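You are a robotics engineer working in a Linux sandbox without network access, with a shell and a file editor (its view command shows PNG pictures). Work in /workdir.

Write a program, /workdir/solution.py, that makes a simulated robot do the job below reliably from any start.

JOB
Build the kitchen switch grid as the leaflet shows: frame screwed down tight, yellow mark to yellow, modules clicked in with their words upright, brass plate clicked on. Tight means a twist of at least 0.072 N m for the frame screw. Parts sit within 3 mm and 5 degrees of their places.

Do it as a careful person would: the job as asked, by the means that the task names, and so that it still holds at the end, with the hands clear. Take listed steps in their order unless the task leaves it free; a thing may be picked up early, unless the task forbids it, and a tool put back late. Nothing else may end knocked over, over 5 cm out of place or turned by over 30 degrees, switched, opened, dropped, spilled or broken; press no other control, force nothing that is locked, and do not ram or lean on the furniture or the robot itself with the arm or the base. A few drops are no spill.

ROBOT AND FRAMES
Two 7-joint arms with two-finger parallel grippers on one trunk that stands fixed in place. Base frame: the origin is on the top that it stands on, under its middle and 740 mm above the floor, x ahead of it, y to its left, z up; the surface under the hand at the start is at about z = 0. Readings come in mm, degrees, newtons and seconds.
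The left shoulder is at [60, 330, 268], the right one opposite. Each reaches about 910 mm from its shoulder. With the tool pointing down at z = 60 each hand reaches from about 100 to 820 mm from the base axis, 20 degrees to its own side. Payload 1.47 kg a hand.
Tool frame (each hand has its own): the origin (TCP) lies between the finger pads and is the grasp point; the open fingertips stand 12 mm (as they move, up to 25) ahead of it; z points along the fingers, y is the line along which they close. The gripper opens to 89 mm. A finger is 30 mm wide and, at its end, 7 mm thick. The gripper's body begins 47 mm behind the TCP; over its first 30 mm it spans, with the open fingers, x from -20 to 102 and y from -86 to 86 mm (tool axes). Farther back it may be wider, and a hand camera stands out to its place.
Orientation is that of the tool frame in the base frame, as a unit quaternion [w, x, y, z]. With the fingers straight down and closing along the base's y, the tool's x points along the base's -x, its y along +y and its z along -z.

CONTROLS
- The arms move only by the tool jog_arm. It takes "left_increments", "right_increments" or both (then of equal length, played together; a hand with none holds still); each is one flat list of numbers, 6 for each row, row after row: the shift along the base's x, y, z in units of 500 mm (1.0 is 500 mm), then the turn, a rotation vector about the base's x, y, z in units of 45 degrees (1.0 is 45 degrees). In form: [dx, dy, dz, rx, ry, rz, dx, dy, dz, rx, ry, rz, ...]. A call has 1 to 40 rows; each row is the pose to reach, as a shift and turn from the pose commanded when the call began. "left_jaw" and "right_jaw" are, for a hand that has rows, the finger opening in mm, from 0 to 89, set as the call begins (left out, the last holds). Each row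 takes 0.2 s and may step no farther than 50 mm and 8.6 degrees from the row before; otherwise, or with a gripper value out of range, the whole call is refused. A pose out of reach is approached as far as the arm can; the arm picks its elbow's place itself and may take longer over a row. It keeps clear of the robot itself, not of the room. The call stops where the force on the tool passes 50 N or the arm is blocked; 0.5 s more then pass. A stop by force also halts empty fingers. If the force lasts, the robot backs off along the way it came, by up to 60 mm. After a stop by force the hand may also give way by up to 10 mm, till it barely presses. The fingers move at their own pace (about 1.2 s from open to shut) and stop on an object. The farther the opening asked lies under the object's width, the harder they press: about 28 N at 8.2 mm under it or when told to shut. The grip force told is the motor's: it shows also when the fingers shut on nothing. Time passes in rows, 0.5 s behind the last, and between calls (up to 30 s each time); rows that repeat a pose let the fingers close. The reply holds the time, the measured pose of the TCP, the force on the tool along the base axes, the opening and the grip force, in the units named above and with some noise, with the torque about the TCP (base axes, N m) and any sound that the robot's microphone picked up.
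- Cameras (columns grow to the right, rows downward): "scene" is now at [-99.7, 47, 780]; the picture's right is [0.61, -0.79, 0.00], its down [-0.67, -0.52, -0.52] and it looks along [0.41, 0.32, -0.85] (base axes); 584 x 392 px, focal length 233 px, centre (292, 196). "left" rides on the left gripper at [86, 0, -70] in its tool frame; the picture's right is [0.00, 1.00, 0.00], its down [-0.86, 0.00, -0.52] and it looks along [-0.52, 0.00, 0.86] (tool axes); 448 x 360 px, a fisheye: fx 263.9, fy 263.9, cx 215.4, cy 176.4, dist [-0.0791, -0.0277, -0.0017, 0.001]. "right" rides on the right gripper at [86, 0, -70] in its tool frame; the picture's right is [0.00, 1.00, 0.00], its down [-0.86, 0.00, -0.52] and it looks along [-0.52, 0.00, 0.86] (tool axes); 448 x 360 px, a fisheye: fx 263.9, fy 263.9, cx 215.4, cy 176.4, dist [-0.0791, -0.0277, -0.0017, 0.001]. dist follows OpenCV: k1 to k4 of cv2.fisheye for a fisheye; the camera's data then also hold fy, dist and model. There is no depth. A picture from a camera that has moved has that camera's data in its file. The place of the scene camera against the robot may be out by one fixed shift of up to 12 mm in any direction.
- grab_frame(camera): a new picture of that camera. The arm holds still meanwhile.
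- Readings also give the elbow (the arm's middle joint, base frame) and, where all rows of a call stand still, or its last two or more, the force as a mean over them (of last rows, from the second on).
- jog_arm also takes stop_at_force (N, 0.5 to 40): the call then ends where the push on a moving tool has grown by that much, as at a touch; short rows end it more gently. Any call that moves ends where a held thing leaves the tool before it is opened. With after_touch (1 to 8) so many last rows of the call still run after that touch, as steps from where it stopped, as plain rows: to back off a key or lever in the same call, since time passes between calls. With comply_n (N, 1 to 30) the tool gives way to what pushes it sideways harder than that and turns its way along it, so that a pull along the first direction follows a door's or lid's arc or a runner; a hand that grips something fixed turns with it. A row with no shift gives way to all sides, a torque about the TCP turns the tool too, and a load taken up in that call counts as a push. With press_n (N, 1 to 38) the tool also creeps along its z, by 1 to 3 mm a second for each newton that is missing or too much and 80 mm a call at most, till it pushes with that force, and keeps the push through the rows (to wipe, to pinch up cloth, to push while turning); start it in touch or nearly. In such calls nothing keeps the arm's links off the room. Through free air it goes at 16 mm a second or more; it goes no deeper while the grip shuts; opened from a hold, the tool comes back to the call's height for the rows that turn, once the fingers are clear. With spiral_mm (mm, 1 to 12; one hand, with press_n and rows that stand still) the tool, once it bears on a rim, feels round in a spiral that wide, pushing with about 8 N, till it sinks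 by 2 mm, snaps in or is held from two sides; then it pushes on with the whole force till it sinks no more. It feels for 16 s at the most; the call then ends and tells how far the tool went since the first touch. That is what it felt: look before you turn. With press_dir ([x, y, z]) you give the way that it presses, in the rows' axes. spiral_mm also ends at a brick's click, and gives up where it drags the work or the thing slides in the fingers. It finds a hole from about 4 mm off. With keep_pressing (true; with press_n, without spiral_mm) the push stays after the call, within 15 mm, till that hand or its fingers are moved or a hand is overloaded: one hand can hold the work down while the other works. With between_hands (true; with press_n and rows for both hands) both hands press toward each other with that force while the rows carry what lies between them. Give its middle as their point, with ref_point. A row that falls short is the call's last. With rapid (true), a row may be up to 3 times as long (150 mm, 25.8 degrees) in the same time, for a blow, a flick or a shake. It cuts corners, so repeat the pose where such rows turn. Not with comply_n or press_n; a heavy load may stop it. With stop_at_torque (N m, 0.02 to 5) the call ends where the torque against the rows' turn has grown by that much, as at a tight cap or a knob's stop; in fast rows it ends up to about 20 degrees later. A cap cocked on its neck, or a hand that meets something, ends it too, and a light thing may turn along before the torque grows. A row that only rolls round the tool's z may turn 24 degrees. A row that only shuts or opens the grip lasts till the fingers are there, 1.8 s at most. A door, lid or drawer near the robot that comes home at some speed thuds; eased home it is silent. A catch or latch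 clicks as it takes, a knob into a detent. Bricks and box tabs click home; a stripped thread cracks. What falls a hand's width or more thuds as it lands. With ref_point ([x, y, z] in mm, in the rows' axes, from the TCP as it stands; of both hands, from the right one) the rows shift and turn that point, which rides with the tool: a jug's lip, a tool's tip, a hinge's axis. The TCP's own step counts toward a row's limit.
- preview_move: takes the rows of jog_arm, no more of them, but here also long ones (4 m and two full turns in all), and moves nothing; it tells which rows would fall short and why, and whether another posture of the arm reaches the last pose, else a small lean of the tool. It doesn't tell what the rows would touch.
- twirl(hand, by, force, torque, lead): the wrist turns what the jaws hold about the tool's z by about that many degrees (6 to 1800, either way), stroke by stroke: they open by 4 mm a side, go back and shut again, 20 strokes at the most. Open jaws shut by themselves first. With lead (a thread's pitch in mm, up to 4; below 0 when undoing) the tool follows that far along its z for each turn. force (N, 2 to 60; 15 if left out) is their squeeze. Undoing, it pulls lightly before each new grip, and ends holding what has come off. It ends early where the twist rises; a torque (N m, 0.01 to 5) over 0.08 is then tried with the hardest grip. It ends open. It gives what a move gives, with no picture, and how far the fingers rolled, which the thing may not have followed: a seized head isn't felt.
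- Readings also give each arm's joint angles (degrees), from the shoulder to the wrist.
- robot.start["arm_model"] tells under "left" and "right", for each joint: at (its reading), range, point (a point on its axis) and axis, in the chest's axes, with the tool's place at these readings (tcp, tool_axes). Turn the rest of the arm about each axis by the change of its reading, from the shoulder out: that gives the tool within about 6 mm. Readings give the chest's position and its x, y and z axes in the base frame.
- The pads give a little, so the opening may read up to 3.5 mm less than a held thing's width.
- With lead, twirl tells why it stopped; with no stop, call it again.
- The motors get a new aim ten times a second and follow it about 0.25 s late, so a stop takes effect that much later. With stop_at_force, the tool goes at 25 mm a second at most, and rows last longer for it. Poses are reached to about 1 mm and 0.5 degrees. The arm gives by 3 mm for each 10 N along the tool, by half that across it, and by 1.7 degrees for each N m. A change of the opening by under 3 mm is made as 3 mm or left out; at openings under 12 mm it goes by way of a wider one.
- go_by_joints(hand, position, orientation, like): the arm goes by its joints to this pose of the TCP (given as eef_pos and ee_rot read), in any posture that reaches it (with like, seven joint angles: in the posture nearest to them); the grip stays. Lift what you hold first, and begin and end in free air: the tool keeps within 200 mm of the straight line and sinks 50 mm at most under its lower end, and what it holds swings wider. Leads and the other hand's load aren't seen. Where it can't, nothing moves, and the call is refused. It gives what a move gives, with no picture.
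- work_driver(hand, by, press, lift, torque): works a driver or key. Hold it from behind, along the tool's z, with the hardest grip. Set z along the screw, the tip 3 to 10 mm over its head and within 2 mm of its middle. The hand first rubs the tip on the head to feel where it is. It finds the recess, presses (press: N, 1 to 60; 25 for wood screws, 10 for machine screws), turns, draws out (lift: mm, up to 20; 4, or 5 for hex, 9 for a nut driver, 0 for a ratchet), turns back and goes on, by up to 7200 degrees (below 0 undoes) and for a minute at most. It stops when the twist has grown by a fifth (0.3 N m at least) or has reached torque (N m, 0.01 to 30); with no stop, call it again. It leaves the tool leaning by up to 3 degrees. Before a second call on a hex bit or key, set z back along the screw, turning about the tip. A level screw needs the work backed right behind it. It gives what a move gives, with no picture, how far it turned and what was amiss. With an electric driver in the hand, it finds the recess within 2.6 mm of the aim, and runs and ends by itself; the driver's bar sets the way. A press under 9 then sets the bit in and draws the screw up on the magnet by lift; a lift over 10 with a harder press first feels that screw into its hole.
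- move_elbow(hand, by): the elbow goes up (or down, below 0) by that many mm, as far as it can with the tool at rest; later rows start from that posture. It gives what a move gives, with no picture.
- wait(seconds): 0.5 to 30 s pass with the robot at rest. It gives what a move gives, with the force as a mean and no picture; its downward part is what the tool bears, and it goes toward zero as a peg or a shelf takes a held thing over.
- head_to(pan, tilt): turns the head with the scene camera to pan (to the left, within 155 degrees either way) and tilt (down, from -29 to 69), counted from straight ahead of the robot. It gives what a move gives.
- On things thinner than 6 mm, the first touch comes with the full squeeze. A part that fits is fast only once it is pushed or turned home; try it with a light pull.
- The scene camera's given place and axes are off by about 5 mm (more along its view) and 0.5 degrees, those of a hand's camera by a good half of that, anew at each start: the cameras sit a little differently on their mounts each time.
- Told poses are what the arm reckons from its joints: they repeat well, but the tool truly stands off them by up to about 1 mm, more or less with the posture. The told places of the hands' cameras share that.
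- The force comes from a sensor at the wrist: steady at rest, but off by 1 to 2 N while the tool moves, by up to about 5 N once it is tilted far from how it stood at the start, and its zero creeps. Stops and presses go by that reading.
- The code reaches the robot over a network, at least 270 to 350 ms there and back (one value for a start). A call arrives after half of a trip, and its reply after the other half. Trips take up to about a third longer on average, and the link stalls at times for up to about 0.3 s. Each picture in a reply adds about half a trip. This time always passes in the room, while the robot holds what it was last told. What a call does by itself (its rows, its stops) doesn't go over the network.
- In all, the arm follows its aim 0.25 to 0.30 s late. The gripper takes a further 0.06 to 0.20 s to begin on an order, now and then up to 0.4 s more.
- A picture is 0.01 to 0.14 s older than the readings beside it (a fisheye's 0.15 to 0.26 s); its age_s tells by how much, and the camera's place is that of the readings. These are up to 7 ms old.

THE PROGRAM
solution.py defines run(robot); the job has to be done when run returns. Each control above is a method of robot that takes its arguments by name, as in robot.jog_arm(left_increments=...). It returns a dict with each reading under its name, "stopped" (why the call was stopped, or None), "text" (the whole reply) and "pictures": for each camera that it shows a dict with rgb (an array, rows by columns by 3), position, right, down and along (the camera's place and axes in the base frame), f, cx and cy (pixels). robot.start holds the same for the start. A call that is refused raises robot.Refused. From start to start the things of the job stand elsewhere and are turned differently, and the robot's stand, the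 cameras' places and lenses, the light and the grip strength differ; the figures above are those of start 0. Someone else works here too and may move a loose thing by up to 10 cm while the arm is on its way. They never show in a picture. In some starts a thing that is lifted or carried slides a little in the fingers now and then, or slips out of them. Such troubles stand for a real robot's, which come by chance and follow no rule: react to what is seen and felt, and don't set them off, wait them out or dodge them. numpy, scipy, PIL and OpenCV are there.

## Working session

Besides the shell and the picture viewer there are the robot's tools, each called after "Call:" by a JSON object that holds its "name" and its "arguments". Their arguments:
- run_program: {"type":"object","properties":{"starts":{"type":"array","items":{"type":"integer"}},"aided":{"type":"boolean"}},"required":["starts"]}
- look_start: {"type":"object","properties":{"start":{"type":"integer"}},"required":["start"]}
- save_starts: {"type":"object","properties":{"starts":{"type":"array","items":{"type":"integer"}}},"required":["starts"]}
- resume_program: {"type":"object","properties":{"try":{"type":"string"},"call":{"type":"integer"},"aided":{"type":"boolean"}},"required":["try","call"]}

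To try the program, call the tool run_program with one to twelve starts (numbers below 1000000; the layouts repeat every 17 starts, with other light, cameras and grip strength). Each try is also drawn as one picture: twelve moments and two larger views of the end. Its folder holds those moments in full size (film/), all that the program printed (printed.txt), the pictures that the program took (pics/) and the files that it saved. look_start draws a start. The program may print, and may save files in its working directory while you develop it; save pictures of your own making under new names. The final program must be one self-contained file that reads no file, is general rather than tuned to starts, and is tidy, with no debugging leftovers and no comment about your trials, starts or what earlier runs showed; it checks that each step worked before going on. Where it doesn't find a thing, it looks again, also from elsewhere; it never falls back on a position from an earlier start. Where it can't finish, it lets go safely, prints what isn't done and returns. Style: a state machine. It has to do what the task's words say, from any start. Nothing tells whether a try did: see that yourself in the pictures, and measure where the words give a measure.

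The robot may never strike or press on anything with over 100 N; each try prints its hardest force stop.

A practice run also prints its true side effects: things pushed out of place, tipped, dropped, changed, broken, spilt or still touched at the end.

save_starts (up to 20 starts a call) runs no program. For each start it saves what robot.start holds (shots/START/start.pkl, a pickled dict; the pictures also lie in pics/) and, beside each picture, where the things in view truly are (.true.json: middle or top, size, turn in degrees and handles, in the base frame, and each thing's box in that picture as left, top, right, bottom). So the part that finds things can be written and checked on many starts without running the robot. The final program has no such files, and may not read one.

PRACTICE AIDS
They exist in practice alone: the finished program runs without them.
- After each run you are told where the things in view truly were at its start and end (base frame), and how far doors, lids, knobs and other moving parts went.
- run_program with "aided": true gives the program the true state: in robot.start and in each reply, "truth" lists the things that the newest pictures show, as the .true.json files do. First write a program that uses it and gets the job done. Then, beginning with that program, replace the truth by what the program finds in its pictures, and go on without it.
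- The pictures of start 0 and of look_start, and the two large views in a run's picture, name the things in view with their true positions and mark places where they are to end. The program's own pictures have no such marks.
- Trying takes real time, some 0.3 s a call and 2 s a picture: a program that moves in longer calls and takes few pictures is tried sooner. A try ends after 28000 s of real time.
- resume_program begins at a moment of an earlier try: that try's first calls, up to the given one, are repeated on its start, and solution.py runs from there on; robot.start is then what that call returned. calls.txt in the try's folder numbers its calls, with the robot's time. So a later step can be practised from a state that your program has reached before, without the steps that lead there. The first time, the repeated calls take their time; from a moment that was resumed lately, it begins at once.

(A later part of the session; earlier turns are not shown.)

```bash
cd /workdir; cat src/s00*.py src/s10*.py src/s20*.py
```

```text
"""Builds the kitchen switch grid: frame, two screws, six modules, brass plate.

Screws, modules and the driver lie on their sides, so one hand picks each up and hands it
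to the other, which takes it end-on and fits it from above.  Lengths are in mm, angles in
degrees.  The box frame has x along a row of modules and y toward the yellow mark.
"""
import contextlib
import copy
import itertools
import re
from dataclasses import dataclass, replace
from enum import Enum, auto

import cv2
import numpy as np
from scipy.spatial.transform import Rotation

HANDS = ('left', 'right')
OTHER = {'left': 'right', 'right': 'left'}
X, Y, Z = np.eye(3)


class Trouble(Exception):
    """A step did not work out; the state machine decides what to do about it."""


class Refusal(Trouble):
    """A move cannot be made, though another one might."""


class Askew(Trouble):
    """A thing lies so badly in the fingers that it has to be taken anew."""


class HemmedIn(Trouble):
    """A thing lies where the fingers cannot get round it."""


# ---------------------------------------------------------------- poses (4 x 4 matrices)

def unit(v):
    v = np.asarray(v, float)
    return v / (np.linalg.norm(v, axis=-1, keepdims=True) + 1e-12)


def pose(position=(0, 0, 0), axes=None):
    T = np.eye(4)
    T[:3, 3] = position
    if axes is not None:
        T[:3, :3] = axes
    return T


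def shift(x=0.0, y=0.0, z=0.0):
    return pose((x, y, z))


def turn(axis, degrees):
    return pose(axes=cv2.Rodrigues(unit(axis) * np.radians(degrees))[0])


def flat(x, y, yaw, z=0.0):
    return shift(x, y, z) @ turn(Z, yaw)


def inverse(T):
    return pose(-T[:3, :3].T @ T[:3, 3], T[:3, :3].T)


def apply(T, points):
    return np.asarray(points, float) @ T[:3, :3].T + T[:3, 3]


def heading(v):
    return float(np.degrees(np.arctan2(v[1], v[0])))


def wrap(degrees, period=360.0):
    return (degrees + period / 2) % period - period / 2


def turn_between(A, B):
    """Rotation vector in degrees, about the base axes, that takes pose A to pose B."""
    return np.degrees(Rotation.from_matrix(B[:3, :3] @ A[:3, :3].T).as_rotvec())


def apart(A, B):
    return np.linalg.norm(A[:3, 3] - B[:3, 3]), np.linalg.norm(turn_between(A, B))


def down(position, yaw, tilt=0.0):
    """Tool pointing down with its camera looking along yaw; tilt leans the fingers that way."""
    return flat(*position[:2], yaw, position[2]) @ turn(Y, 180 - tilt)


def span(low, high, step):
    return np.arange(low, high + step / 2, step)


# ---------------------------------------------------------------- the robot's own shape

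def chain(link, a, b, radius, count):
    return [(link, *p, radius) for p in np.linspace(a, b, count)]


# Balls (link, x, y, z, radius) that fill the right arm standing straight up; the left mirrors it.
ARM_BALLS = np.array(
    chain(0, (0, 0, 20), (0, 0, 140), 50, 4) + chain(1, (0, 0, 185), (0, 0, 268), 50, 3)
    + chain(2, (0, 72, 268), (0, 80, 385), 48, 4) + chain(2, (0, 40, 385), (0, 0, 385), 46, 2)
    + chain(2, (0, 0, 425), (0, 0, 465), 46, 2) + chain(3, (5, 0, 505), (52, 0, 561), 46, 3)
    + chain(4, (52, -68, 561), (-25, -72, 695), 46, 4) + chain(4, (-25, -35, 695), (-25, 0, 700), 43, 2)
    + chain(5, (-25, 0, 745), (-25, 0, 785), 42, 2) + chain(5, (-25, -35, 825), (-25, -62, 903), 36, 3)
    + chain(6, (-25, -5, 903), (-60, 10, 903), 42, 2) + chain(6, (-101, 0, 890), (-101, 0, 980), 42, 4))
CAMERA = pose((86.3, 0, -69.9), np.transpose([(0, 1, 0), (-0.8557, 0, -0.5175), (-0.5175, 0, 0.8557)]))


def camera_pose(picture):
    axes = np.transpose([picture[axis] for axis in ('right', 'down', 'along')])
    return pose(picture['position'], Rotation.from_matrix(axes).as_matrix())


def finger_reach(opening):
    """How far the fingertips stand ahead of the TCP."""
    return float(np.interp(opening, (0, 20, 34, 45, 60, 75, 89), (23.6, 24.4, 24, 22.8, 20.2, 16.5, 11.4)))


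def hand_balls(opening):
    """Balls (x, y, z, radius) in the tool frame that fill the gripper and its camera."""
    tip, half = finger_reach(opening), opening / 2
    balls = [(0, y, z, r) for y, z, r in ((0, -135, 42), (-18, -112, 38), (18, -112, 38), (0, -75, 26),
                                          (-32, -78, 26), (32, -78, 26))]
    balls += [(86, 0, -70, 21), (70, 0, -100, 14), (50, 0, -125, 14)]
    for side in (-1, 1):
        balls += [(x, side * (half + 3.5), tip - 3.5, 3.5) for x in (-11.5, -6, 0, 6, 11.5)]
        balls += [(x, side * (half + 5.5), tip - z, 5.5) for x in (-9.5, 0, 9.5) for z in (14, 25, 36)]
        balls += [(x, side * (half + out), tip - z, 12) for x in (-6, 6)
                  for out, z in ((14, 50), (28, 60), (26 - half / 4, 80))]
    return np.array(balls, float)


POST_BALLS = np.array([(0, 0, 20, 52), (0, 0, 60, 40), (45, 0, 95, 28), (10, 0, 100, 32)]
                      + [(*p, 24) for p in np.linspace((0, 0, 130), (-150, 0, 760), 20)], float)


class Arm:
    """Kinematics of one arm, for many postures at once."""

    def __init__(self, model, chest):
        self.limits = np.array(model['range'], float)
        self.points = np.array(model['point']) + chest
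        self.axes = unit(model['axis'])
        self.tool = pose(np.array(model['tcp']) + chest,
                         Rotation.from_matrix(np.transpose(model['tool_axes'])).as_matrix())
        upright = self.links(-np.array([model['at']], float))[0]
        self.points = np.array([apply(T, p) for T, p in zip(upright, self.points)])
        self.axes = np.array([T[:3, :3] @ a for T, a in zip(upright, self.axes)])
        self.tool = upright[7] @ self.tool
        self.foot = self.points[0] * (1, 1, 0)
        self.sense = np.sign(self.axes.sum(1))

    def links(self, q):
        """Motion of the foot and the seven links away from the upright posture."""
        a = np.radians(q)[..., None, None]
        K = np.cross(np.eye(3), self.axes[:, None, :])
        R = np.eye(3) + np.sin(a) * K + (1 - np.cos(a)) * (K @ K)
        T = np.tile(np.eye(4), (len(q), 8, 1, 1))
        T[:, 1:, :3, :3] = R
        T[:, 1:, :3, 3] = self.points - np.einsum('njab,jb->nja', R, self.points)
        for j in range(2, 8):
            T[:, j] = T[:, j - 1] @ T[:, j]
        return T

    def tcp(self, q):
        return self.links(np.array([q], float))[0, 7] @ self.tool

    def path(self, q):
        """The places of the TCP for an array of postures."""
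        return (self.links(q.reshape(-1, 7))[:, 7] @ self.tool)[:, :3, 3].reshape(*q.shape[:-1], 3)

    def solve(self, goals, start=None, swing=0.0):
        """Joint angles for the tool poses, and which of them are reached within the limits."""
        goals = np.asarray(goals)
        if start is None:
            out = goals[:, :3, 3] - 200 * goals[:, :3, 2] - self.foot
            q = np.tile([0, -15, swing, 130, 0, 65, 0.0], (len(goals), 1))
            q[:, 0] = np.degrees(np.arctan2(out[:, 1], out[:, 0])) * self.sense[0] - 0.8 * swing
            now = self.links(q)[:, 7] @ self.tool
            x = np.einsum('nab,na->nb', now[:, :3, :3], goals[:, :3, 0])
            q[:, 6] = np.degrees(np.arctan2(x[:, 1], x[:, 0])) * self.sense[6]
        else:
            q = np.array(np.broadcast_to(start, (len(goals), 7)), float)
        for _ in range(22):
            T = self.links(q)
            now = T[:, 7] @ self.tool
            axes = np.einsum('njab,jb->nja', T[:, :7, :3, :3], self.axes)
            points = np.einsum('njab,jb->nja', T[:, :7, :3, :3], self.points) + T[:, :7, :3, 3]
            twist = Rotation.from_matrix(goals[:, :3, :3] @ now[:, :3, :3].transpose(0, 2, 1)).as_rotvec()
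            error = np.c_[goals[:, :3, 3] - now[:, :3, 3], 200 * twist]
            J = np.concatenate([np.cross(axes, now[:, None, :3, 3] - points), 200 * axes], 2)
            J[:, 2] = 0
            step = J @ np.linalg.solve(J.transpose(0, 2, 1) @ J + 60 * np.eye(6), error[..., None])
            step = np.degrees(step[..., 0])
            q += step / np.maximum(1, np.abs(step).max(1, keepdims=True) / 25)
            q[:, 1::2] = np.clip(q[:, 1::2], self.limits[1::2, 0] + (3, 28, 3), self.limits[1::2, 1] - 3)
        if start is None:
            q[:, ::2] = wrap(q[:, ::2])
        return q, (np.linalg.norm(error, axis=1) < 0.7) & (np.abs(q[:, ::2]) < 168).all(1)

    def balls(self, q, opening, load=None):
        """Centres, radii and link numbers of the balls of arm, gripper (7) and load (8)."""
        T = self.links(np.atleast_2d(q))
        hand = hand_balls(opening)
        link = np.r_[ARM_BALLS[:, 0], [7] * len(hand)]
        if load is not None:
            hand, link = np.r_[hand, load], np.r_[link, [8] * len(load)]
        centres = np.r_[ARM_BALLS[:, 1:4] * (1, self.sense[0], 1) + self.foot, apply(self.tool, hand[:, :3])]
        T = T[:, np.minimum(link, 7).astype(int)]
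        centres = np.einsum('nkab,kb->nka', T[..., :3, :3], centres) + T[..., :3, 3]
        return centres, np.r_[ARM_BALLS[:, 4], hand[:, 3]], link


# ---------------------------------------------------------------- moving the arms

SELF_GAP = 10.0    # between parts of the robot
ROOM_GAP = 22.0    # between a travelling arm and the things on the table

# Postures for the arm that is not needed; the last ones turn its shoulder housing away.
PARKS = np.array([(a, -25, 0, 130, 0, 75, 0) for a in (-30, -10, -50, 10, 30)]
                 + [(s, 0, a - s, 108, 0, 72, 0) for s in (-110, -155, 125) for a in (-25, 0, -45)
                    if abs(a - s) < 165], float)


class Room:
    """The things to keep clear of, as boxes: name -> list of (pose of the middle, half size)."""

    def __init__(self):
        self.boxes = {}

    def put(self, name, T, boxes):
        self.boxes[name] = [(T @ pose(np.add(low, high) / 2), np.subtract(high, low) / 2) for low, high in boxes]

    def drop(self, name):
        self.boxes.pop(name, None)

    def distance(self, points, skip=(), above=0.0):
        """How far each point is from the nearest box that reaches above some height."""
        nearest = np.full(points.shape[:-1], 999.0)
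        for name, boxes in self.boxes.items():
            for T, half in boxes:
                if name in skip or T[2, 3] + np.abs(T[2, :3]) @ half < above:
                    continue
                out = np.abs((points - T[:3, 3]) @ T[:3, :3]) - half
                d = np.linalg.norm(np.maximum(out, 0), axis=-1) + np.minimum(out.max(-1), 0)
                nearest = np.minimum(nearest, d)
        return nearest

    def height(self, points, names):
        """The top of the highest of these level things over or under each point; 0 on the bare table."""
        height = np.zeros(points.shape[:-1])
        for T, half in (box for name in names for box in self.boxes.get(name, ())):
            covered = (np.abs((points - T[:3, 3]) @ T[:3, :3])[..., :2] < half[:2]).all(-1)
            height = np.maximum(height, covered * (T[2, 3] + half[2]))
        return height


def ball_gap(centres, radii, others, other_radii):
    """Least gap between the balls of each posture and some fixed balls."""
    d2 = (centres ** 2).sum(-1)[..., None] + (others ** 2).sum(-1)[..., None, :] \
        - 2 * centres @ np.swapaxes(others, -1, -2)
    return (np.sqrt(np.maximum(d2, 0)) - radii[:, None] - other_radii).min((-1, -2))


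def over_pit(pit, points):
    """From 0 to 1: how nearly what falls from these points comes down on the windows of the box."""
    return np.clip((110 - np.abs(apply(inverse(pit), points)[..., :2]).max(-1)) / 65, 0, 1)


def clicks(reply):
    return bool(re.search('snap|click', reply['text']))


class Rig:
    """The robot's controls, with poses as matrices and paths that keep clear of the room."""

    def __init__(self, robot):
        self.robot, self.now, self.room = robot, robot.start, Room()
        chest = np.array(self.now['chest position'])
        self.arms = {h: Arm(self.now['arm_model'][h], chest) for h in HANDS}
        self.aim = {h: self.tool(h) for h in HANDS}
        self.load = dict.fromkeys(HANDS)
        self.pit = dict.fromkeys(HANDS)     # the pose of the open box, for a hand whose load could fall into it
        # A hand camera's told pose is off by a shift in the base frame and by a small pose on its mount.
        self.camera_shift = {h: (camera_pose(self.now['pictures'][h]) @ inverse(CAMERA) - self.tool(h))[:3, 3]
                             for h in HANDS}
        self.mounts = {camera: np.eye(4) for camera in (*HANDS, 'scene')}

    def call(self, control, **arguments):
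        try:
            reply = getattr(self.robot, control)(**arguments)
        except self.robot.Refused as refusal:
            raise Refusal(f'{control} was refused: {refusal}') from None
        if 'left_eef_pos' in reply:
            self.now = reply
        return reply

    def tool(self, hand):
        w, x, y, z = self.now[hand + '_ee_rot']
        return pose(self.now[hand + '_eef_pos'], Rotation.from_quat([x, y, z, w]).as_matrix())

    def joints(self, hand):
        return np.array(self.now[hand + '_joint angles'], float)

    def width(self, hand):
        return self.now[hand + '_grip_width']

    def nearer_first(self, point):
        return sorted(HANDS, key=lambda hand: np.linalg.norm(self.arms[hand].foot - point))

    def balls(self, hand, q=None, opening=None):
        return self.arms[hand].balls(self.joints(hand) if q is None else q,
                                     self.width(hand) if opening is None else opening, self.load[hand])

    # -- clearances

    def room_gap(self, hand, q, opening=None, skip=()):
        centres, radii, link = self.balls(hand, q, opening)
        centres, radii = centres[:, link > 2], radii[link > 2]
        tips = np.outer(radii < 6, Z)    # they may go down to what a thing lies on
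        return (np.minimum(self.room.distance(centres + 2.5 * tips, skip), (centres + 6 * tips)[..., 2]) - radii).min(1)

    def body_gap(self, hand, q, opening=None):
        """Gap to the post, to the other arm's foot and to the arm's own lower links."""
        centres, radii, link = self.balls(hand, q, opening)
        fixed = np.r_[POST_BALLS, ARM_BALLS[ARM_BALLS[:, 0] < 2, 1:] + np.r_[self.arms[OTHER[hand]].foot, 0]]
        return np.minimum(ball_gap(centres[:, link > 2], radii[link > 2], fixed[:, :3], fixed[:, 3]),
                          ball_gap(centres[:, link > 5], radii[link > 5], centres[:, link < 3], radii[link < 3]))

    def arm_gap(self, hand, q, other_q=None, opening=None):
        centres, radii, link = self.balls(hand, q, opening)
        others, other_radii, _ = self.balls(OTHER[hand], other_q)
        return ball_gap(centres[:, link > 1], radii[link > 1], others[0], other_radii)

    def postures(self, hand, goals, opening=None, skip=(), gap=4.0, loaded=True):
        """For each run of tool poses (goals[i][j]): joint angles, and their worth (below 0: unfit)."""
        goals = np.asarray(goals)
        arm, load = self.arms[hand], self.load[hand]
        self.load[hand] = load if loaded else None
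        best, worth = np.zeros((*goals.shape[:2], 7)), np.full(len(goals), -999.0)
        for swing in (0, 30, -30):
            todo = np.flatnonzero(worth < 8)
            if not len(todo):
                break
            q, run, value = None, [], np.full(len(todo), 25.0)
            for j in range(goals.shape[1]):
                q, reached = arm.solve(goals[todo, j], q, swing)
                value = np.min([value, np.where(reached, 164 - np.abs(q[:, 6]), -99),
                                2 * (arm.limits[3, 1] - 5 - q[:, 3]),
                                (self.body_gap(hand, q, opening) - SELF_GAP) / 2.5,
                                4 * (self.room_gap(hand, q, opening, skip) - gap)], 0)
                run.append(q)
            better = value > worth[todo] + (3 if swing else 0) * (worth[todo] > 0)
            best[todo[better]], worth[todo[better]] = np.stack(run, 1)[better], value[better]
        self.load[hand] = load
        return best, worth

    # -- long moves, by the joints

    def leg_is_clear(self, hand, a, b, room_gap):
        q = np.linspace(a, b, 3 + int(np.abs(b - a).max() / 5))
        tcp = self.arms[hand].path(q)
        if (np.linalg.norm(tcp - np.linspace(tcp[0], tcp[-1], len(q)), axis=1).max() > 160
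                or tcp[:, 2].min() < min(tcp[0, 2], tcp[-1, 2]) - 25):
            return False
        from_ends = np.linalg.norm(tcp[:, None] - tcp[[0, -1]], axis=2)
        for gap, wanted in ((self.room_gap, room_gap), (self.body_gap, SELF_GAP + 6), (self.arm_gap, SELF_GAP + 12)):
            g = gap(hand, q)
            if (g < np.minimum(wanted, (g[[0, -1]] - 1.5 + 0.04 * from_ends).min(1))).any():
                return False
        return True

    def exposure(self, hand, a, ends):
        """How far the legs from one posture to others carry a small load over the open box."""
        if self.pit[hand] is None:
            return 0
        tcp = self.arms[hand].path(np.linspace(a, ends, 20))
        return (np.linalg.norm(np.gradient(tcp, axis=0), axis=2) * over_pit(self.pit[hand], tcp)).sum(0)

    def waypoints(self, hand, here, goal):
        """Two postures, followed by free ones through which a way between them may lead."""
        arm, nodes = self.arms[hand], [here, goal]
        ring = [turn(Z, yaw)[:3, 0] for yaw in range(0, 360, 30)]
        for q in (here, goal):
            T = arm.tcp(q)
            moves = [70 * Z, 160 * Z, -70 * T[:3, 2]] + [70 * way + 50 * Z for way in ring[::2]]
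            if self.pit[hand] is not None:
                moves += [(apply(self.pit[hand], 150 * way) - T[:3, 3]) * (1, 1, 0) + 25 * Z for way in ring]
            moved, reached = arm.solve([pose(move) @ T for move in moves], q)
            nodes += list(moved[reached])
            nodes += [q + change * joint for joint in np.eye(7)[[0, 1, 3]] for change in (-25, 25)]
        nodes += [np.where(np.arange(7) < first, a, b) for first in (1, 2, 4) for a, b in ((here, goal), (goal, here))]
        nodes += [(azimuth, lean, 0, bend, 0, 180 - lean - bend, (here[6] + goal[6]) / 2)
                  for azimuth in range(-40, 101, 28) for lean, bend in ((-25, 125), (5, 95))]
        nodes = np.array(nodes)
        free = np.min([self.room_gap(hand, nodes), self.body_gap(hand, nodes), self.arm_gap(hand, nodes)], 0)
        within = (np.abs(nodes - arm.limits.mean(1)) < np.ptp(arm.limits, axis=1) / 2 - 4).all(1)
        return nodes[(free > SELF_GAP + 8) & within | (np.arange(len(nodes)) < 2)]

    def route(self, hand, goal):
        """The cheapest chain of clear joint moves to a posture, or None."""
        here = self.joints(hand)
        if self.pit[hand] is None and self.leg_is_clear(hand, here, goal, ROOM_GAP):
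            return [goal]
        nodes = self.waypoints(hand, here, goal)
        cost = np.abs(nodes[:, None] - nodes) @ [1, 1, 0.5, 1, 0.3, 0.3, 0.2] + 40
        frontier, done = [(0, 0, [0])], set()
        while frontier:
            frontier.sort(key=lambda entry: -entry[0])
            _, spent, path = frontier.pop()
            i = path[-1]
            if i in done or i > 0 and not self.leg_is_clear(hand, nodes[path[-2]], nodes[i], ROOM_GAP):
                continue
            if i == 1:
                return list(nodes[path[1:]])
            done.add(i)
            totals = spent + cost[i] + 5 * self.exposure(hand, nodes[i], nodes)
            frontier += [(total + cost[j, 1] * (j != 1), total, path + [j])
                         for j, total in enumerate(totals) if j not in done]
        return None

    def follow(self, hand, route, splits=3):
        """Go through some postures; a leg that the robot refuses in one piece is made in halves."""
        for q in route:
            T, here = self.arms[hand].tcp(q), self.joints(hand)
            x, y, z, w = Rotation.from_matrix(T[:3, :3]).as_quat().tolist()
            try:
                stopped = self.call('go_by_joints', hand=hand, position=T[:3, 3].tolist(), orientation=[w, x, y, z],
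                                    like=q.tolist())['stopped']
            except Refusal:
                if not splits or np.abs(q - here).max() < 20:
                    raise
                self.follow(hand, [(here + q) / 2, q], splits - 1)
                continue
            self.aim[hand] = self.tool(hand)
            if stopped:
                raise Trouble(f'the {hand} arm was stopped on its way: {stopped}')

    def park(self, hand, busy, opening=None):
        """Move this arm to where it leaves most room for the postures 'busy' of the other; tells whether it could."""
        parks = PARKS.copy()
        parks[:, 6] = np.clip(self.joints(hand)[6], -130, 130)
        parks = parks[self.room_gap(hand, parks) > ROOM_GAP]
        gaps = np.array([self.arm_gap(OTHER[hand], busy, q, opening).min() for q in parks])
        enough = min(70, gaps.max(initial=0) - 4)
        for i in np.argsort(-np.minimum(gaps, enough), kind='stable')[:8]:
            route = [] if np.abs(parks[i] - self.joints(hand)).max() < 12 else self.route(hand, parks[i])
            if route is not None:
                self.follow(hand, route)
                return True
        return False

    def make_room(self, hand, busy, opening):
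        """Get the other arm out of this one's way; if it is hemmed in, this one lets it out first."""
        if not self.park(OTHER[hand], busy, opening) and self.park(hand, self.joints(OTHER[hand])):
            self.park(OTHER[hand], busy, opening)

    def travel(self, hand, run, opening=None, together=False):
        """Go to the first of some postures; unless they work together, the other arm makes room for all."""
        run = np.atleast_2d(run)
        if not together and self.arm_gap(hand, run, opening=opening).min() < 45:
            self.make_room(hand, run, opening)
            if self.arm_gap(hand, run, opening=opening).min() < SELF_GAP:
                raise Refusal(f'the other arm cannot make room for the {hand} one')
        route = self.route(hand, run[0])
        if not route and not together:
            self.make_room(hand, np.r_[run, np.linspace(self.joints(hand), run[0], 8)], opening)
            route = self.route(hand, run[0])
        if not route and not together and self.park(hand, self.joints(OTHER[hand])):
            route = self.route(hand, run[0])
        if not route:
            raise Refusal(f'no clear way for the {hand} arm')
        self.follow(hand, route)

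    def reach(self, hand, runs, opening=None, skip=(), gap=4.0, together=False):
        """Travel to the start of the first of several runs of tool poses that the arm can do."""
        q, worth = self.postures(hand, runs, opening, skip, gap)
        if together:
            worth = np.minimum(worth, (self.arm_gap(hand, q[:, 0], opening=opening) - 3 * SELF_GAP) / 4)
        trouble = Refusal(f'out of reach of the {hand} arm')
        for i in np.argsort(-np.minimum(worth, 8), kind='stable')[:4]:
            if worth[i] > 0:
                try:
                    self.travel(hand, q[i], opening, together)
                    return i
                except Refusal as refusal:
                    trouble = refusal
        raise trouble

    # -- short moves, in a straight line

    def rows(self, hand, goal, step, hold=0):
        start = self.aim[hand]
        way, rotation = goal[:3, 3] - start[:3, 3], turn_between(start, goal)
        count = int(np.clip(np.ceil(max(np.linalg.norm(way) / step, np.linalg.norm(rotation) / 7)), 1, 40 - hold))
        rows = np.outer(np.minimum(np.arange(1, count + hold + 1) / count, 1), np.r_[way / 500, rotation / 45])
        return {hand + '_increments': rows.ravel().tolist()}

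    def allows(self, hand, goal):
        """Whether the robot would make this straight move in full."""
        return 'fall short' not in self.call('preview_move', **self.rows(hand, goal, 25))['text']

    def jog(self, hand, goal=None, step=30.0, hold=0, jaw=None, **options):
        goal = self.aim[hand] if goal is None else goal
        if jaw is not None:
            options[hand + '_jaw'] = float(jaw)
        reply = self.call('jog_arm', **self.rows(hand, goal, step, hold), **options)
        missed = reply['stopped'] or 'press_n' in options or apart(goal, self.tool(hand))[0] > 1.5
        self.aim[hand] = self.tool(hand) if missed else goal
        return reply

    def move(self, hand, goal, step=30.0):
        """A straight move through free air that has to arrive."""
        for _ in range(3):
            reply = self.jog(hand, goal, step, 1)
            off, angle = apart(goal, self.tool(hand))
            if reply['stopped'] and not ('left the tool' in reply['stopped'] and self.load[hand] is None):
                raise Trouble(f'the {hand} hand was stopped: {reply["stopped"]}')
            if off < 1.5 and angle < 1.2:
                return
            self.aim[hand] = self.tool(hand)
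        if off > 4 or angle > 3:
            raise Refusal(f'the {hand} hand falls short by {off:.0f} mm and {angle:.0f} degrees')

    def touch(self, hand, goal, force=3.0, step=2.0):
        """Feel along a straight line; tells whether the hand met something."""
        return bool(self.jog(hand, goal, step, stop_at_force=force)['stopped'])

    def jaws(self, hand, opening):
        self.jog(hand, hold=2, jaw=opening)
        return self.width(hand)

    def press(self, hand, force, rows, give=2.0):
        """Push along the fingers without side load; tells whether something clicked."""
        return clicks(self.jog(hand, hold=rows, press_n=force, comply_n=give))

    def rub(self, hand, radius, force):
        """Go once round a level circle while pressing."""
        angles = np.radians(span(0, 360, 30))
        rows = np.zeros((len(angles) + 2, 6))
        rows[:-2, :2] = radius / 500 * np.c_[np.cos(angles), np.sin(angles)]
        self.call('jog_arm', **{hand + '_increments': rows.ravel().tolist()}, press_n=force)
        self.aim[hand] = self.tool(hand)

    def ease(self, hand):
        """Take the load off a hand that presses, without moving what it holds."""
        for _ in range(3):
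            if np.linalg.norm(self.now[hand + '_force']) < 5:
                return
            self.press(hand, 1, 3, give=1)

    def over(self, hand, goal):
        """How far the tool stands above a pose."""
        return self.tool(hand)[2, 3] - goal[2, 3]
```

```bash
cd /workdir; cat src/s30*.py src/s40*.py
```

```text
# ---------------------------------------------------------------- pictures and edge models

EDGE = 0.035       # step in log brightness per pixel that counts as half an edge


def sample(image, uv):
    spots = np.asarray(uv, np.float32).reshape(-1, 1, 2)
    values = [cv2.remap(image, spots[i:i + 30000], None, cv2.INTER_LINEAR, borderMode=cv2.BORDER_REPLICATE)
              for i in range(0, len(spots), 30000)]
    return np.concatenate(values or [np.zeros((0, image.shape[2]))]).reshape(*uv.shape[:-1], image.shape[2])


def blur(image, sigma):
    return cv2.GaussianBlur(image, (0, 0), sigma)


def edge_field(tone, step=EDGE):
    """Per pixel: how surely an edge runs there, times the cosine and sine of twice its direction."""
    gx, gy = cv2.Sobel(tone, -1, 1, 0, scale=1 / 8), cv2.Sobel(tone, -1, 0, 1, scale=1 / 8)
    xx, yy, xy = (gx * gx).mean(2), (gy * gy).mean(2), (gx * gy).mean(2)
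    return np.dstack([yy - xx, -2 * xy]) / (xx + yy + step ** 2)[..., None]


def doubled(directions):
    u, v = np.moveaxis(unit(directions), -1, 0)
    return np.stack([u * u - v * v, 2 * u * v], -1)


def through_box(points, eye, low, high):
    """Where the lines from the points (0) to the eye (1) enter and leave a box."""
    way = eye - points + 1e-9
    a, b = (low - points) / way, (high - points) / way
    return np.maximum(np.minimum(a, b).max(-1), 0), np.minimum(np.maximum(a, b).min(-1), 1)


class View:
    """One picture with its lens, its camera's pose and the parts of the robot that hide things in it."""

    def __init__(self, rig, camera, picture):
        self.camera, self.mounts, self.told = camera, rig.mounts, camera_pose(picture)
        self.tools = {hand: rig.tool(hand) for hand in HANDS}
        self.focal = np.array([picture['f'], picture.get('fy', picture['f'])])
        self.centre, self.dist = np.array([picture['cx'], picture['cy']]), picture.get('dist')
        rgb = picture['rgb'].astype(np.float32)
        self.image = blur(rgb, 0.7) + 0.12 * np.median(rgb) + 1
        self.field = edge_field(np.log(self.image))
        self.window = np.ones((*rgb.shape[:2], 1), np.float32)
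        if camera in HANDS:
            self.told = pose(-rig.camera_shift[camera]) @ self.told
            self.tools[camera] = self.told @ inverse(CAMERA)
            v, u = np.indices(rgb.shape[:2])
            self.window[(v > 312) | (np.hypot(u - 224, v - 180) > 226)] = 0
        self.window[[0, 1, -2, -1]] = self.window[:, [0, 1, -2, -1]] = 0
        balls, self.screens = [POST_BALLS], []
        for hand in HANDS:
            centres, radii, link = rig.balls(hand)
            bulky = (link < 8) & (radii > 6) & (np.linalg.norm(centres[0] - self.eye, axis=1) > radii + 22)
            balls.append(np.c_[centres[0], radii][bulky])
            half, tip = rig.width(hand) / 2, finger_reach(rig.width(hand))
            for side in (0, 180):
                self.screens.append((inverse(self.tools[hand] @ turn(Z, side)),
                                     (-16, half - 0.3 if half > 3 else 0, tip - 55), (16, half + 11, tip + 0.7)))
        self.balls = np.concatenate(balls)

    def hide(self, T, boxes):
        """The same view with what lies behind these boxes left out."""
        view = copy.copy(self)
        view.screens = self.screens + [(inverse(T), low, high) for low, high in boxes]
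        return view

    @property
    def pose(self):
        return self.told @ self.mounts[self.camera]

    @property
    def eye(self):
        return self.pose[:3, 3]

    def project(self, points):
        p = apply(inverse(self.pose), points)
        if self.dist is None:
            return p[..., :2] / np.maximum(p[..., 2:], 1) * self.focal + self.centre
        off = np.hypot(p[..., :1], p[..., 1:2]) + 1e-9
        angle = np.minimum(np.arctan2(off, p[..., 2:]), 1.25)
        bent = angle * np.polyval([*self.dist[::-1], 1], angle * angle)
        return p[..., :2] * bent / off * self.focal + self.centre

    def sees(self, points, room=None):
        """Which of the points are in the picture with nothing of the robot or the room before them."""
        seen = sample(self.window, self.project(points))[:, 0] > 0.99
        points, eye = points[seen], self.eye
        rays, centres = unit(points - eye), self.balls[:, :3] - eye
        depth = rays @ centres.T
        free = ~((depth > 0) & ((centres ** 2).sum(1) - depth ** 2 < self.balls[:, 3] ** 2)
                 & (depth - self.balls[:, 3] < np.linalg.norm(points - eye, axis=1)[:, None])).any(1)
        boxes = [(inverse(T), -half, half) for parts in room.boxes.values() for T, half in parts] if room else []
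        for T, low, high in self.screens + boxes:
            enter, leave = through_box(apply(T, points), apply(T, eye), low, high)
            free &= enter >= leave
        seen[seen] = free
        return seen

    def edge_points(self, points, tangents, reach):
        """The picture's edge nearest to each projected point: place, normal and strength."""
        uv = self.project(points)
        along = unit(self.project(points + 0.5 * tangents) - uv)
        normal = along[:, ::-1] * (-1, 1)
        offsets = span(-reach - 1, reach + 1, 0.25)
        profile = sample(self.image, uv[:, None, None] + offsets[:, None, None] * normal[:, None, None]
                         + np.array([[-1], [0], [1]]) * along[:, None, None]).mean(2)
        slope = np.sqrt(((profile[:, 4:] - profile[:, :-4]) ** 2).mean(2)) / profile.mean((1, 2))[:, None]
        before, at, after = slope[:, :-2], slope[:, 1:-1], slope[:, 2:]
        merit = np.where((at >= before) & (at >= after), np.sqrt(at), 0) * np.exp(-(offsets[3:-3] / reach) ** 2)
        best = np.arange(len(uv)), merit.argmax(1)
        fine = (before - after)[best] / np.minimum((before - 2 * at + after)[best], -1e-6) / 8
        found = uv + normal * (offsets[3:-3][best[1]] + np.clip(fine, -0.2, 0.2))[:, None]
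        return found, normal, at[best] * (merit[best] > 0)


def slab(x, y, z0, z1):
    return (-x, -y, z0), (x, y, z1)


def outline(x0, x1, y0, y1, z):
    corners = [(x0, y0, z), (x1, y0, z), (x1, y1, z), (x0, y1, z)]
    return list(zip(corners, corners[1:] + corners[:1]))


def box_lines(boxes):
    lines = []
    for (x0, y0, z0), (x1, y1, z1) in boxes:
        bottom, top = outline(x0, x1, y0, y1, z0), outline(x0, x1, y0, y1, z1)
        lines += bottom + top + [(a[0], b[0]) for a, b in zip(bottom, top)]
    return lines


class Shape:
    """A thing's edges in its own frame: lines, level rings (x, y, z, radius) and rods (z0, z1, radius)."""

    def __init__(self, step, lines=(), rings=(), rods=(), solids=()):
        self.step, self.rods, self.solids = step, rods, solids
        pieces = [self.stroke(a, b) for a, b in lines]
        for x, y, z, radius in rings:
            a = np.linspace(0, 2 * np.pi, max(8, int(6.3 * radius / step)), endpoint=False)
            c, s = np.cos(a), np.sin(a)
            pieces.append(np.c_[x + radius * c, y + radius * s, z + 0 * a, -s, c, 0 * a])
        self.marks = np.concatenate(pieces)

    def stroke(self, a, b):
        way = np.subtract(b, a, dtype=float)
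        count = round(np.linalg.norm(way) / self.step)
        return np.c_[a + np.outer((np.arange(count) + 0.5) / max(count, 1), way), np.tile(unit(way), (count, 1))]

    def edges(self, view, T):
        """Points and tangents, in the thing's frame, of the edges that the view shows at this pose."""
        eye = apply(inverse(T), view.eye)
        side = unit(np.cross(Z, eye))
        marks = np.concatenate([self.marks] + [self.stroke(s * r * side + z0 * Z, s * r * side + z1 * Z)
                                               for z0, z1, r in self.rods for s in (-1, 1)])
        points, way = marks[:, :3], eye - marks[:, :3]
        seen = np.linalg.norm(np.cross(unit(way), marks[:, 3:]), axis=1) > 0.35
        for low, high in self.solids:
            enter, leave = through_box(points, eye, np.add(low, 0.2), np.subtract(high, 0.2))
            seen &= enter >= leave
        for z0, z1, radius in self.rods:
            enter, leave = through_box(points, eye, (-999, -999, z0 + 0.2), (999, 999, z1 - 0.2))
            nearest = np.clip(-(points * way)[:, :2].sum(1) / ((way[:, :2] ** 2).sum(1) + 1e-9), enter, leave)
            seen &= (enter >= leave) | (np.hypot(*(points + nearest[:, None] * way)[:, :2].T) > 0.9 * radius)
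        seen[seen] = view.sees(apply(T, points[seen]))
        return points[seen], marks[seen, 3:]


def likeness(shape, views, T, offsets=((0, 0, 0),), fields=None):
    """How well the pictures show the shape's edges (1: all of them) at the pose plus each offset."""
    total, count = np.zeros(len(offsets)), 0.15 * len(shape.marks)
    for view, field in zip(views, fields or [view.field for view in views]):
        points, tangents = shape.edges(view, T)
        points, tangents = apply(T, points), tangents @ T[:3, :3].T
        wanted = doubled(view.project(points + tangents) - view.project(points))
        total += (sample(field, view.project(points + np.asarray(offsets)[:, None])) * wanted).sum((1, 2))
        count += len(points)
    return total / count


def nudge(twist):
    return pose(twist[:3], cv2.Rodrigues(np.radians(twist[3:]))[0])


def adjust(sights, place, count, reaches):
    """Find the unknowns x, each likely within 1, for which the poses place(x) put edges on edges.

    A sight is a view and a function that gives the edges which it shows at a pose.
    """
    def misses(x):
        return np.concatenate([((view.project(apply(T, points)) - found) * normal).sum(1)
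                               for T, (view, points, found, normal, _) in zip(place(x), seen)])

    x = np.zeros(count)
    for reach in reaches:
        seen = []
        for T, (view, edges) in zip(place(x), sights):
            points, tangents = edges(view, T)
            seen.append((view, points, *view.edge_points(apply(T, points), tangents @ T[:3, :3].T, reach)))
        strength = np.concatenate([entry[-1] for entry in seen])
        miss, start = misses(x), x
        slopes = np.transpose([misses(x + 0.01 * dx) - miss for dx in np.eye(count)]) / 0.01
        for scale in np.geomspace(reach, max(0.4, reach / 5), 6):
            weight = strength / (strength + EDGE) / (1 + ((miss + slopes @ (x - start)) / scale) ** 2)
            weighted = slopes.T * weight
            x = np.linalg.solve(weighted @ slopes + np.eye(count), weighted @ (slopes @ start - miss))
    return place(x)


def fit(shape, views, T, freedom, reaches=(3, 2, 1.5)):
    """Refine a pose; the rows of freedom are its likely errors, as shifts and turns in the thing's frame."""
    return adjust([(view, shape.edges) for view in views], lambda x: [T @ nudge(x @ freedom)] * len(views),
                  len(freedom), reaches)[0]


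def freedoms(*sizes, axes=np.eye(3)):
    """Likely errors along and about three axes (columns, in the thing's frame); zero sizes are left out."""
    return (np.kron(np.eye(2), axes.T) * np.array(sizes)[:, None])[np.nonzero(sizes)]


def search(shape, views, poses, radius, step, freedom, keep=4, plane=(X, Y), wider=()):
    """Try each pose at all offsets in a plane, refine the best (first with wider reaches); gives (likeness, pose)."""
    offsets = np.array(list(itertools.product(span(-radius, radius, step), repeat=2))) @ np.array(plane)
    pixels = [step * view.focal[0] / np.linalg.norm(poses[0][:3, 3] - view.eye) for view in views]
    fields = [blur(view.field, 0.2 + size / 2) for view, size in zip(views, pixels)]
    scores = np.array([likeness(shape, views, T, offsets, fields) for T in poses])
    results = []
    for i in np.argsort(-scores.max(1))[:keep]:
        start = pose(offsets[scores[i].argmax()]) @ poses[i]
        T = fit(shape, views, start, freedom, (*wider, 1.5 + max(pixels), 2, 1.5))
        results.append((likeness(shape, views, T)[0], T))
    return max(results, key=lambda result: result[0])


class TableMap:
    """The pictures laid onto a level plane and merged: log colour, less that of the bare table.

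    Over the things named as floors, the plane is raised by their height.
    """

    def __init__(self, views, room, floors, T, half_x, half_y, cell):
        self.cell, self.axes = cell, T[:3, :3]
        xs, ys = span(-half_x, half_x, cell), span(-half_y, half_y, cell)
        self.points = apply(T, np.dstack([*np.meshgrid(xs, ys), np.zeros((len(ys), len(xs)))]))
        # How far what stands 1 mm over the plane seems to be shifted on it.
        self.slant = np.mean([(T[:3, 3] - view.eye) / (view.eye[2] - T[2, 3]) for view in views] or [-Z], 0) + Z
        self.floor = room.height(self.points, floors)
        self.points[..., 2] += self.floor
        size, coarse = (len(xs), len(ys)), (len(xs) // 4, len(ys) // 4)
        probes = cv2.resize(self.points, coarse)
        total, self.weight = np.zeros(self.points.shape, np.float32), np.zeros(size[::-1], np.float32)
        for view in views:
            seen = view.sees(probes.reshape(-1, 3), room).reshape(coarse[::-1])
            if seen.sum() < 50:
                continue
            tone = np.log(sample(view.image, view.project(self.points)))
            small = cv2.resize(tone, coarse, interpolation=cv2.INTER_AREA)
            steep = (view.eye - probes)[..., 2] / np.linalg.norm(view.eye - probes, axis=2)
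            table = np.median(small[seen & (steep >= np.median(steep[seen]))], 0)
            for tolerance in (0.25, 0.15, 0.1):
                off = small - table
                bare = seen * np.exp(-(off ** 2).mean(2) / tolerance ** 2 - off.var(2) / 0.04 ** 2)
                bare = bare.astype(np.float32)[..., None]
                table = (blur(bare * small, 12 / cell) + 1e-3 * table) / (blur(bare, 12 / cell)[..., None] + 1e-3)
            weight = (cv2.resize(np.float32(seen), size) > 0.99) \
                * cv2.resize(steep ** 4 * (300 / (view.eye[2] - T[2, 3])) ** 2, size)
            total += weight[..., None] * (tone - cv2.resize(table, size))
            self.weight += weight
        self.colour = total / (self.weight[..., None] + 1e-4)

    def peaks(self, merit, count, apart_by):
        """The best places of a merit map, as (merit, index)."""
        merit, found = merit.copy(), []
        for _ in range(count):
            i = np.unravel_index(merit.argmax(), merit.shape)
            found.append((float(merit[i]), i))
            merit[np.linalg.norm(self.points - self.points[i], axis=2) < apart_by] = -1
        return found


# ---------------------------------------------------------------- the things of the job

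@dataclass(eq=False)
class Grip:
    tool: np.ndarray    # the tool's pose in the thing's frame
    width: float
    opening: float
    use: str            # 'fit' the thing from this grip, 'pass' it to the other hand, or only 'shift' it
    cost: float = 0.0


@dataclass(eq=False)
class Rest:
    """A way of lying on the table."""
    pose: np.ndarray    # at yaw 0
    period: int         # of its yaw
    grips: list


@dataclass(eq=False)
class Kind:
    """A sort of thing; its z axis points up when it is fitted or used."""
    shape: Shape
    bulk: list          # boxes that hold it
    holds: list         # grips to fit it from
    rests: list         # the usual one first
    spot: float         # radius of its patch of colour
    middle: float       # z of that patch
    level: float        # height at which the patch shows best on a map
    sure: float         # likeness that proves it in a close picture
    girths: tuple = ()  # ranges of widths at which the fingers hold it well enough to shift it
    slack: float = 2.0  # by how much a planned grip's width may be off
    falls: tuple = ()   # orientations in which it may lean on something

    @property
    def size(self):
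        return np.abs(np.array(self.bulk) - (0, 0, self.middle)).max()


@dataclass(eq=False)
class Thing:
    name: str
    kind: Kind
    colour: tuple
    seat: tuple = None              # its place on the frame
    boss: tuple = None              # how the tint of a module's rocker, lens or carrier differs from its face
    pose: np.ndarray = None         # where it lies or sits, if that is known
    rest: Rest = None
    last: np.ndarray = None         # the point where it was seen or held last
    home: np.ndarray = None         # where it was first picked up
    hand: str = None
    grip: Grip = None
    in_hand: np.ndarray = None      # its pose in the tool's frame
    misses: int = 0                 # troubles since a hand took it
    tries: tuple = ()               # the places where the hands have gone for it in vain
    failed: tuple = ()              # the (hand, grip, place) of grips that have not worked
    done: bool = False

    def tries_at(self, point):
        return sum(np.linalg.norm((place - point)[:2]) < 25 for place in self.tries)

    def doubted(self, point):
        """Whether two picks, a rake and one more pick have failed there: what shows may be something else."""
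        return self.tries_at(point) in (4, 7, 10)


def lying(tilt, height, roll=0):
    """Pose of a thing on its side, its z axis along x and rising by tilt."""
    return shift(z=height) @ turn(Y, 90 - tilt) @ turn(Z, roll)


def both_ways(tips, width, opening, use, cost=0.0):
    """The two grips, half a turn apart, that have the fingertips at this pose."""
    return [Grip(tips @ turn(Z, yaw) @ shift(z=-finger_reach(width)), width, opening, use, cost + yaw / 90)
            for yaw in (0, 180)]


def pinches(rest, use, width, openings, floor, leans, behind=None, across=None, yaw=0, cost=0):
    """Grips from above whose fingers end 'floor' over the table and lean along yaw.

    They stay behind an edge (x, height), or close across a point (x, height).
    """
    grips = []
    for lean, (rank, opening) in itertools.product(leans, enumerate(openings)):
        c, s = np.cos(np.radians(lean)), np.sin(np.radians(lean))
        z = floor + 12 * abs(s)
        if behind:
            x, out = behind[0], -15 * c if lean >= 0 else ((behind[1] - z) * s - 15) / c
        else:
            x, out = across[0], ((across[1] - z) * s + np.clip(30 * s, -9, 9)) / c
        tips = inverse(rest) @ flat(x, 0, yaw) @ down((out, 0, z), 0, lean)
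        grips += both_ways(tips, width, opening, use, cost + abs(lean) / (5 if lean > 0 else 3) + 8 * rank)
    return grips


def end_on(z, width, opening, yaws):
    """Grips along the thing's z axis, from above, with the fingertips at z."""
    return [grip for yaw in yaws for grip in both_ways(down((0, 0, z), yaw), width, opening, 'fit')]


def through_windows(depth, width, opening):
    """Grips with a finger in each outer window of a row, upright or rolled for a longer reach."""
    return [grip for y in (-31, 31) for roll in (0, -10, 10)
            for grip in both_ways(down((0, y, -depth), 90) @ turn(X, roll), width, opening, 'fit', abs(roll))]


def windows(half_x, half_y, z, seats=tuple(itertools.product((-31, 0, 31), (-31, 31)))):
    return [line for x, y in seats for line in outline(x - half_x, x + half_x, y - half_y, y + half_y, z)]


def square_wall(inner, outer, z0, z1):
    bands = (-outer, -inner), (inner, outer)
    return [((a, -outer, z0), (b, outer, z1)) for a, b in bands] + [((-outer, a, z0), (outer, b, z1)) for a, b in bands]


def mirrored(lines):
    return [(np.multiply(a, flip), np.multiply(b, flip)) for a, b in lines for flip in ((1, 1, 1), (1, -1, 1))]


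LEANS = (0, 15, -15, 30, -30, 45, -45)
STEEP = 0.24       # sine of the least slope of a driver that sticks in something
DRIVER_CENTRE = (0, 0, 102)
LEVEL = freedoms(5, 5, 0, 0, 0, 5)


def module_kind():
    """Origin under the flange, z out of the face, y to the top of its word."""
    bulk = [slab(10.5, 18, -22, 0), slab(13, 21, 0, 2.7), slab(11.25, 16, 2.7, 12.5)]
    holds = end_on(3.5, 32, 46, (0,))
    broad, narrow = lying(6.5, 13, 180), lying(7.8, 20.8, 90)
    face_up, face_down = shift(z=22), shift(z=14.5) @ turn(X, 180)
    on_face = pinches(face_down, 'pass', 36, (52,), 18, LEANS[3:], across=(0, 28)) \
        + pinches(face_down, 'shift', 21, (38,), 18, LEANS, across=(0, 28), yaw=90) \
        + pinches(face_down, 'shift', 36, (52, 44), 18, LEANS[:3], across=(0, 28), cost=10)
    rests = [Rest(broad, 360, pinches(broad, 'pass', 36, (52, 44), 2, LEANS[:-1], behind=(-4, 26))
                  + pinches(broad, 'shift', 38, (54, 46), 3, LEANS, across=(-3, 13), yaw=90)
                  + pinches(broad, 'shift', 42, (56, 49), 6, LEANS, across=(3, 16))
                  + pinches(broad, 'shift', 42, (56,), 21.5, LEANS[:1], across=(0, 24), cost=30)),
             Rest(narrow, 360, pinches(narrow, 'pass', 21, (38, 30), 8, LEANS[:-1], behind=(-5.5, 42))
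                  + pinches(narrow, 'shift', 38, (54,), 12, LEANS, across=(-3, 24), yaw=90)),
             Rest(face_up, 180, holds + pinches(face_up, 'shift', 26, (42,), 12, LEANS, across=(0, 24), yaw=90)),
             Rest(face_down, 180, on_face), Rest(face_down @ turn(X, -8), 360, on_face)]    # the last: on its rocker
    falls = [turn(Z, yaw) @ turn(Y, tilt) @ turn(Z, roll - yaw) for tilt in range(0, 181, 18) for roll in range(0, 180, 18)
             for yaw in np.linspace(0, 360, 1 + int(19 * np.sin(np.radians(tilt))), endpoint=False)]
    return Kind(Shape(4, box_lines(bulk), solids=bulk), bulk + [((-8, -5, 12), (8, 14, 16))], holds, rests,
                13, -4, 22, 0.3, ((19, 47),), falls=falls)


def screw_kind():
    """Origin under the head."""
    side = lying(7, 4.5)
    grips = pinches(side, 'pass', 4, (16, 12), 0.3, (0, -15), behind=(-6.5, 9)) \
        + pinches(side, 'shift', 4, (12,), 0.3, LEANS[:3], behind=(-14, 3), cost=5) \
        + pinches(side, 'shift', 4, (20,), 0.3, LEANS[:1], across=(12, 4.5), cost=5)
    for yaw, opening in ((0, 20), (30, 28), (-30, 28), (60, 36), (-60, 36), (90, 36)):
        middle = pinches(side, 'shift', 4, (opening,), 0.3, LEANS, across=(-8, 3), yaw=yaw, cost=abs(yaw) / 10)
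        grips += middle + [replace(grip, tool=grip.tool @ shift(aside), cost=grip.cost + abs(aside) / 2)
                           for grip in middle[:2] for aside in (-13, -8, 8, 13)]
    shape = Shape(2, rings=[(0, 0, 0, 4.5), (0, 0, 4, 4.2), (0, 0, -20, 1.8)], rods=[(-20, 0, 2), (0, 4, 4.5)])
    return Kind(shape, [slab(2, 2, -20, 0), slab(4.5, 4.5, 0, 4)], end_on(-2, 8.8, 22, (0,)),
                [Rest(side, 360, grips)], 5, -8, 3.3, 0.5, ((2, 11), (20, 26)))


def driver_kind():
    """Origin at the tip."""
    side = lying(4.3, 3.3)
    shape = Shape(5, rings=[(0, 0, 1, 1.6), (0, 0, 100, 11), (0, 0, 124, 13.3), (0, 0, 188, 16.8), (0, 0, 203, 11)],
                  rods=[(0, 100, 2.75), (100, 124, 13.5), (124, 145, 14.4), (145, 188, 16.6), (188, 200, 16)])
    grips = pinches(side, 'pass', 31, (55, 44), 3, LEANS[:-1], behind=(146, 30))
    for x in (150, 175):
        grips += pinches(side, 'shift', 31, (55, 42), 5, LEANS[:5], across=(x, 16), cost=10)
    for x in (80, 55):
        grips += pinches(side, 'shift', 5.5, (22,), 1.5, LEANS[:3], across=(x, 8), cost=30 - x / 10)
    falls = [turn(Z, yaw) @ lying(tilt, 0) for tilt in range(-45, 76, 15) for yaw in range(0, 360, 6)]
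    return Kind(shape, [slab(3, 3, 0, 100), slab(14, 14, 100, 140), slab(17, 17, 140, 204)],
                end_on(154, 32.3, 55, (0,)), [Rest(side, 360, grips)], 17, 156, 22, 0.35, ((24, 36),), 3.5, falls)


def panel_kind(lines, rings, thickness, height, holds):
    """The frame or the plate; origin in the middle of the top face.  It lies on a rest or on the table."""
    tilts = [pose()] + [turn(turn(Z, way)[:3, 0], tilt) for tilt in (16, 32, 48) for way in range(0, 360, 45)]
    return Kind(Shape(8, outline(-73, 73, -73, 73, 0) + lines, rings), [slab(73, 73, -thickness, 0)], holds,
                [Rest(shift(z=z), 180, holds) for z in (height, thickness)], 55, 0, 22, 0.4,
                falls=[tilt @ turn(Z, yaw) for tilt in tilts for yaw in range(0, 180, 10)])


SCREW_SEATS = (-56, 0, 0), (56, 0, 0)
MODULE, SCREW, DRIVER = module_kind(), screw_kind(), driver_kind()
FRAME = panel_kind(windows(10.8, 18.3, 0), [(*seat, 2.5) for seat in SCREW_SEATS], 12, 34, through_windows(8, 40, 50))
PLATE = panel_kind(windows(12, 16.5, 0), [], 9, 31, through_windows(7, 38, 48))
PANELS = FRAME, PLATE
BLOCK = Kind(Shape(6, box_lines([slab(40, 22, -20, 0)]), solids=[slab(40, 22, -20, 0)]),
             [slab(40, 22, -20, 0)], [], [Rest(shift(z=20), 180, [])], 22, 0, 22, 0.4)

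FRAME_HEIGHT = 62.0     # of its top face, seated on the box
BOX_MARK, FRAME_MARK = (0, 92, 18), (0, 61, 0)
BOX_BODY = [slab(69, 69, 18, 50)] + square_wall(66, 69, 50, 58.6)
BOARD = (-120, -100, -40), (120, 110, 18)
BOLTS = [((x - 7, y - 7, 18), (x + 7, y + 7, 26)) for x in (-104, 104) for y in (-83, 93)]
BATTENS = square_wall(43, 57, 0, 22)
FLOORS = ('box', 'block', 'frame', 'frame rest', 'brass plate', 'brass plate rest')    # what a thing may fall on
BOX = Shape(8, outline(-69, 69, -69, 69, 58.6) + outline(-66, 66, -66, 66, 58.6)
            + outline(-119.6, 119.6, -99.6, 109.6, 18) + outline(-35, 35, 75, 103.3, 18.3)[1:]
            + outline(48, 62, -8, 8, 50)[::2] + outline(-48, -62, -8, 8, 50)[::2],
            [(x, 0, 50, 2) for x in (-56, 56)], solids=BOX_BODY)
LEAFLET_SLOPE = turn(X, 60)
LEAFLET = Shape(10, [apply(LEAFLET_SLOPE, line) for line in outline(-213, 213, 0, 305, 0)])
OPEN_FINGERS = Shape(3, mirrored([((-14.4, 44.4, -20), (-14.4, 44.4, 5)), ((-10, 44.4, 9.8), (9, 44.4, 9.8)),
                                  ((15, 52, -4), (15, 52, 7)), ((15, 47, 9.8), (15, 50.5, 9.8))]))

# Colours against the bare table, in log units: brightness, red less green, green less blue; and their spread.
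GREY, BRASS = ((-0.11, -0.09, -0.18), (0.3, 0.06, 0.08)), ((0.1, 0.07, 0.35), (0.6, 0.08, 0.16))
RED, ORANGE = ((-0.35, 0.75, -0.09), (0.45, 0.35, 0.16)), ((-0.1, 0.36, 0.57), (0.4, 0.12, 0.3))
BLACK, WHITE = ((-0.65, -0.06, -0.16), (0.35, 0.08, 0.1)), ((0.44, -0.07, -0.14), (0.3, 0.06, 0.08))
BEIGE, WOOD = ((0.33, -0.01, 0.02), (0.2, 0.05, 0.07)), ((-0.15, 0.18, 0.18), (0.2, 0.06, 0.07))
ROCKER, LENS, CARRIER = (6, 0, 0), (0, 4, -4), (-6, 0, 0)      # lighter, redder, darker


def leaflet_steps():
    """The things in the order in which the leaflet uses them."""
    return [Thing('frame', FRAME, GREY, (0, 0, 0)),
            Thing('left screw', SCREW, None, SCREW_SEATS[0]),
            Thing('right screw', SCREW, None, SCREW_SEATS[1]),
            Thing('screwdriver', DRIVER, BLACK),
            Thing('oven switch', MODULE, RED, (-31, 31, 0), ROCKER),
            Thing('hob switch', MODULE, BLACK, (0, 31, 0), ROCKER),
            Thing('fridge switch', MODULE, WHITE, (31, 31, 0), ROCKER),
            Thing('neon', MODULE, ORANGE, (-31, -31, 0), LENS),
            Thing('middle fuse', MODULE, BEIGE, (0, -31, 0), CARRIER),
            Thing('right fuse', MODULE, BEIGE, (31, -31, 0), CARRIER),
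            Thing('brass plate', PLATE, BRASS, (0, 0, 9))]


def filling(boxes):
    """Balls (x, y, z, radius) that roughly fill some boxes."""
    balls = []
    for low, high in boxes:
        middle, half = np.add(low, high) / 2, np.subtract(high, low) / 2
        radius = max(half.min(), half.max() / 6)
        grid = [np.linspace(-h, h, 1 + int(np.ceil(h / radius))) for h in np.maximum(half - radius, 0)]
        balls += [(*(middle + p), radius) for p in itertools.product(*grid)]
    return np.array(balls)
```

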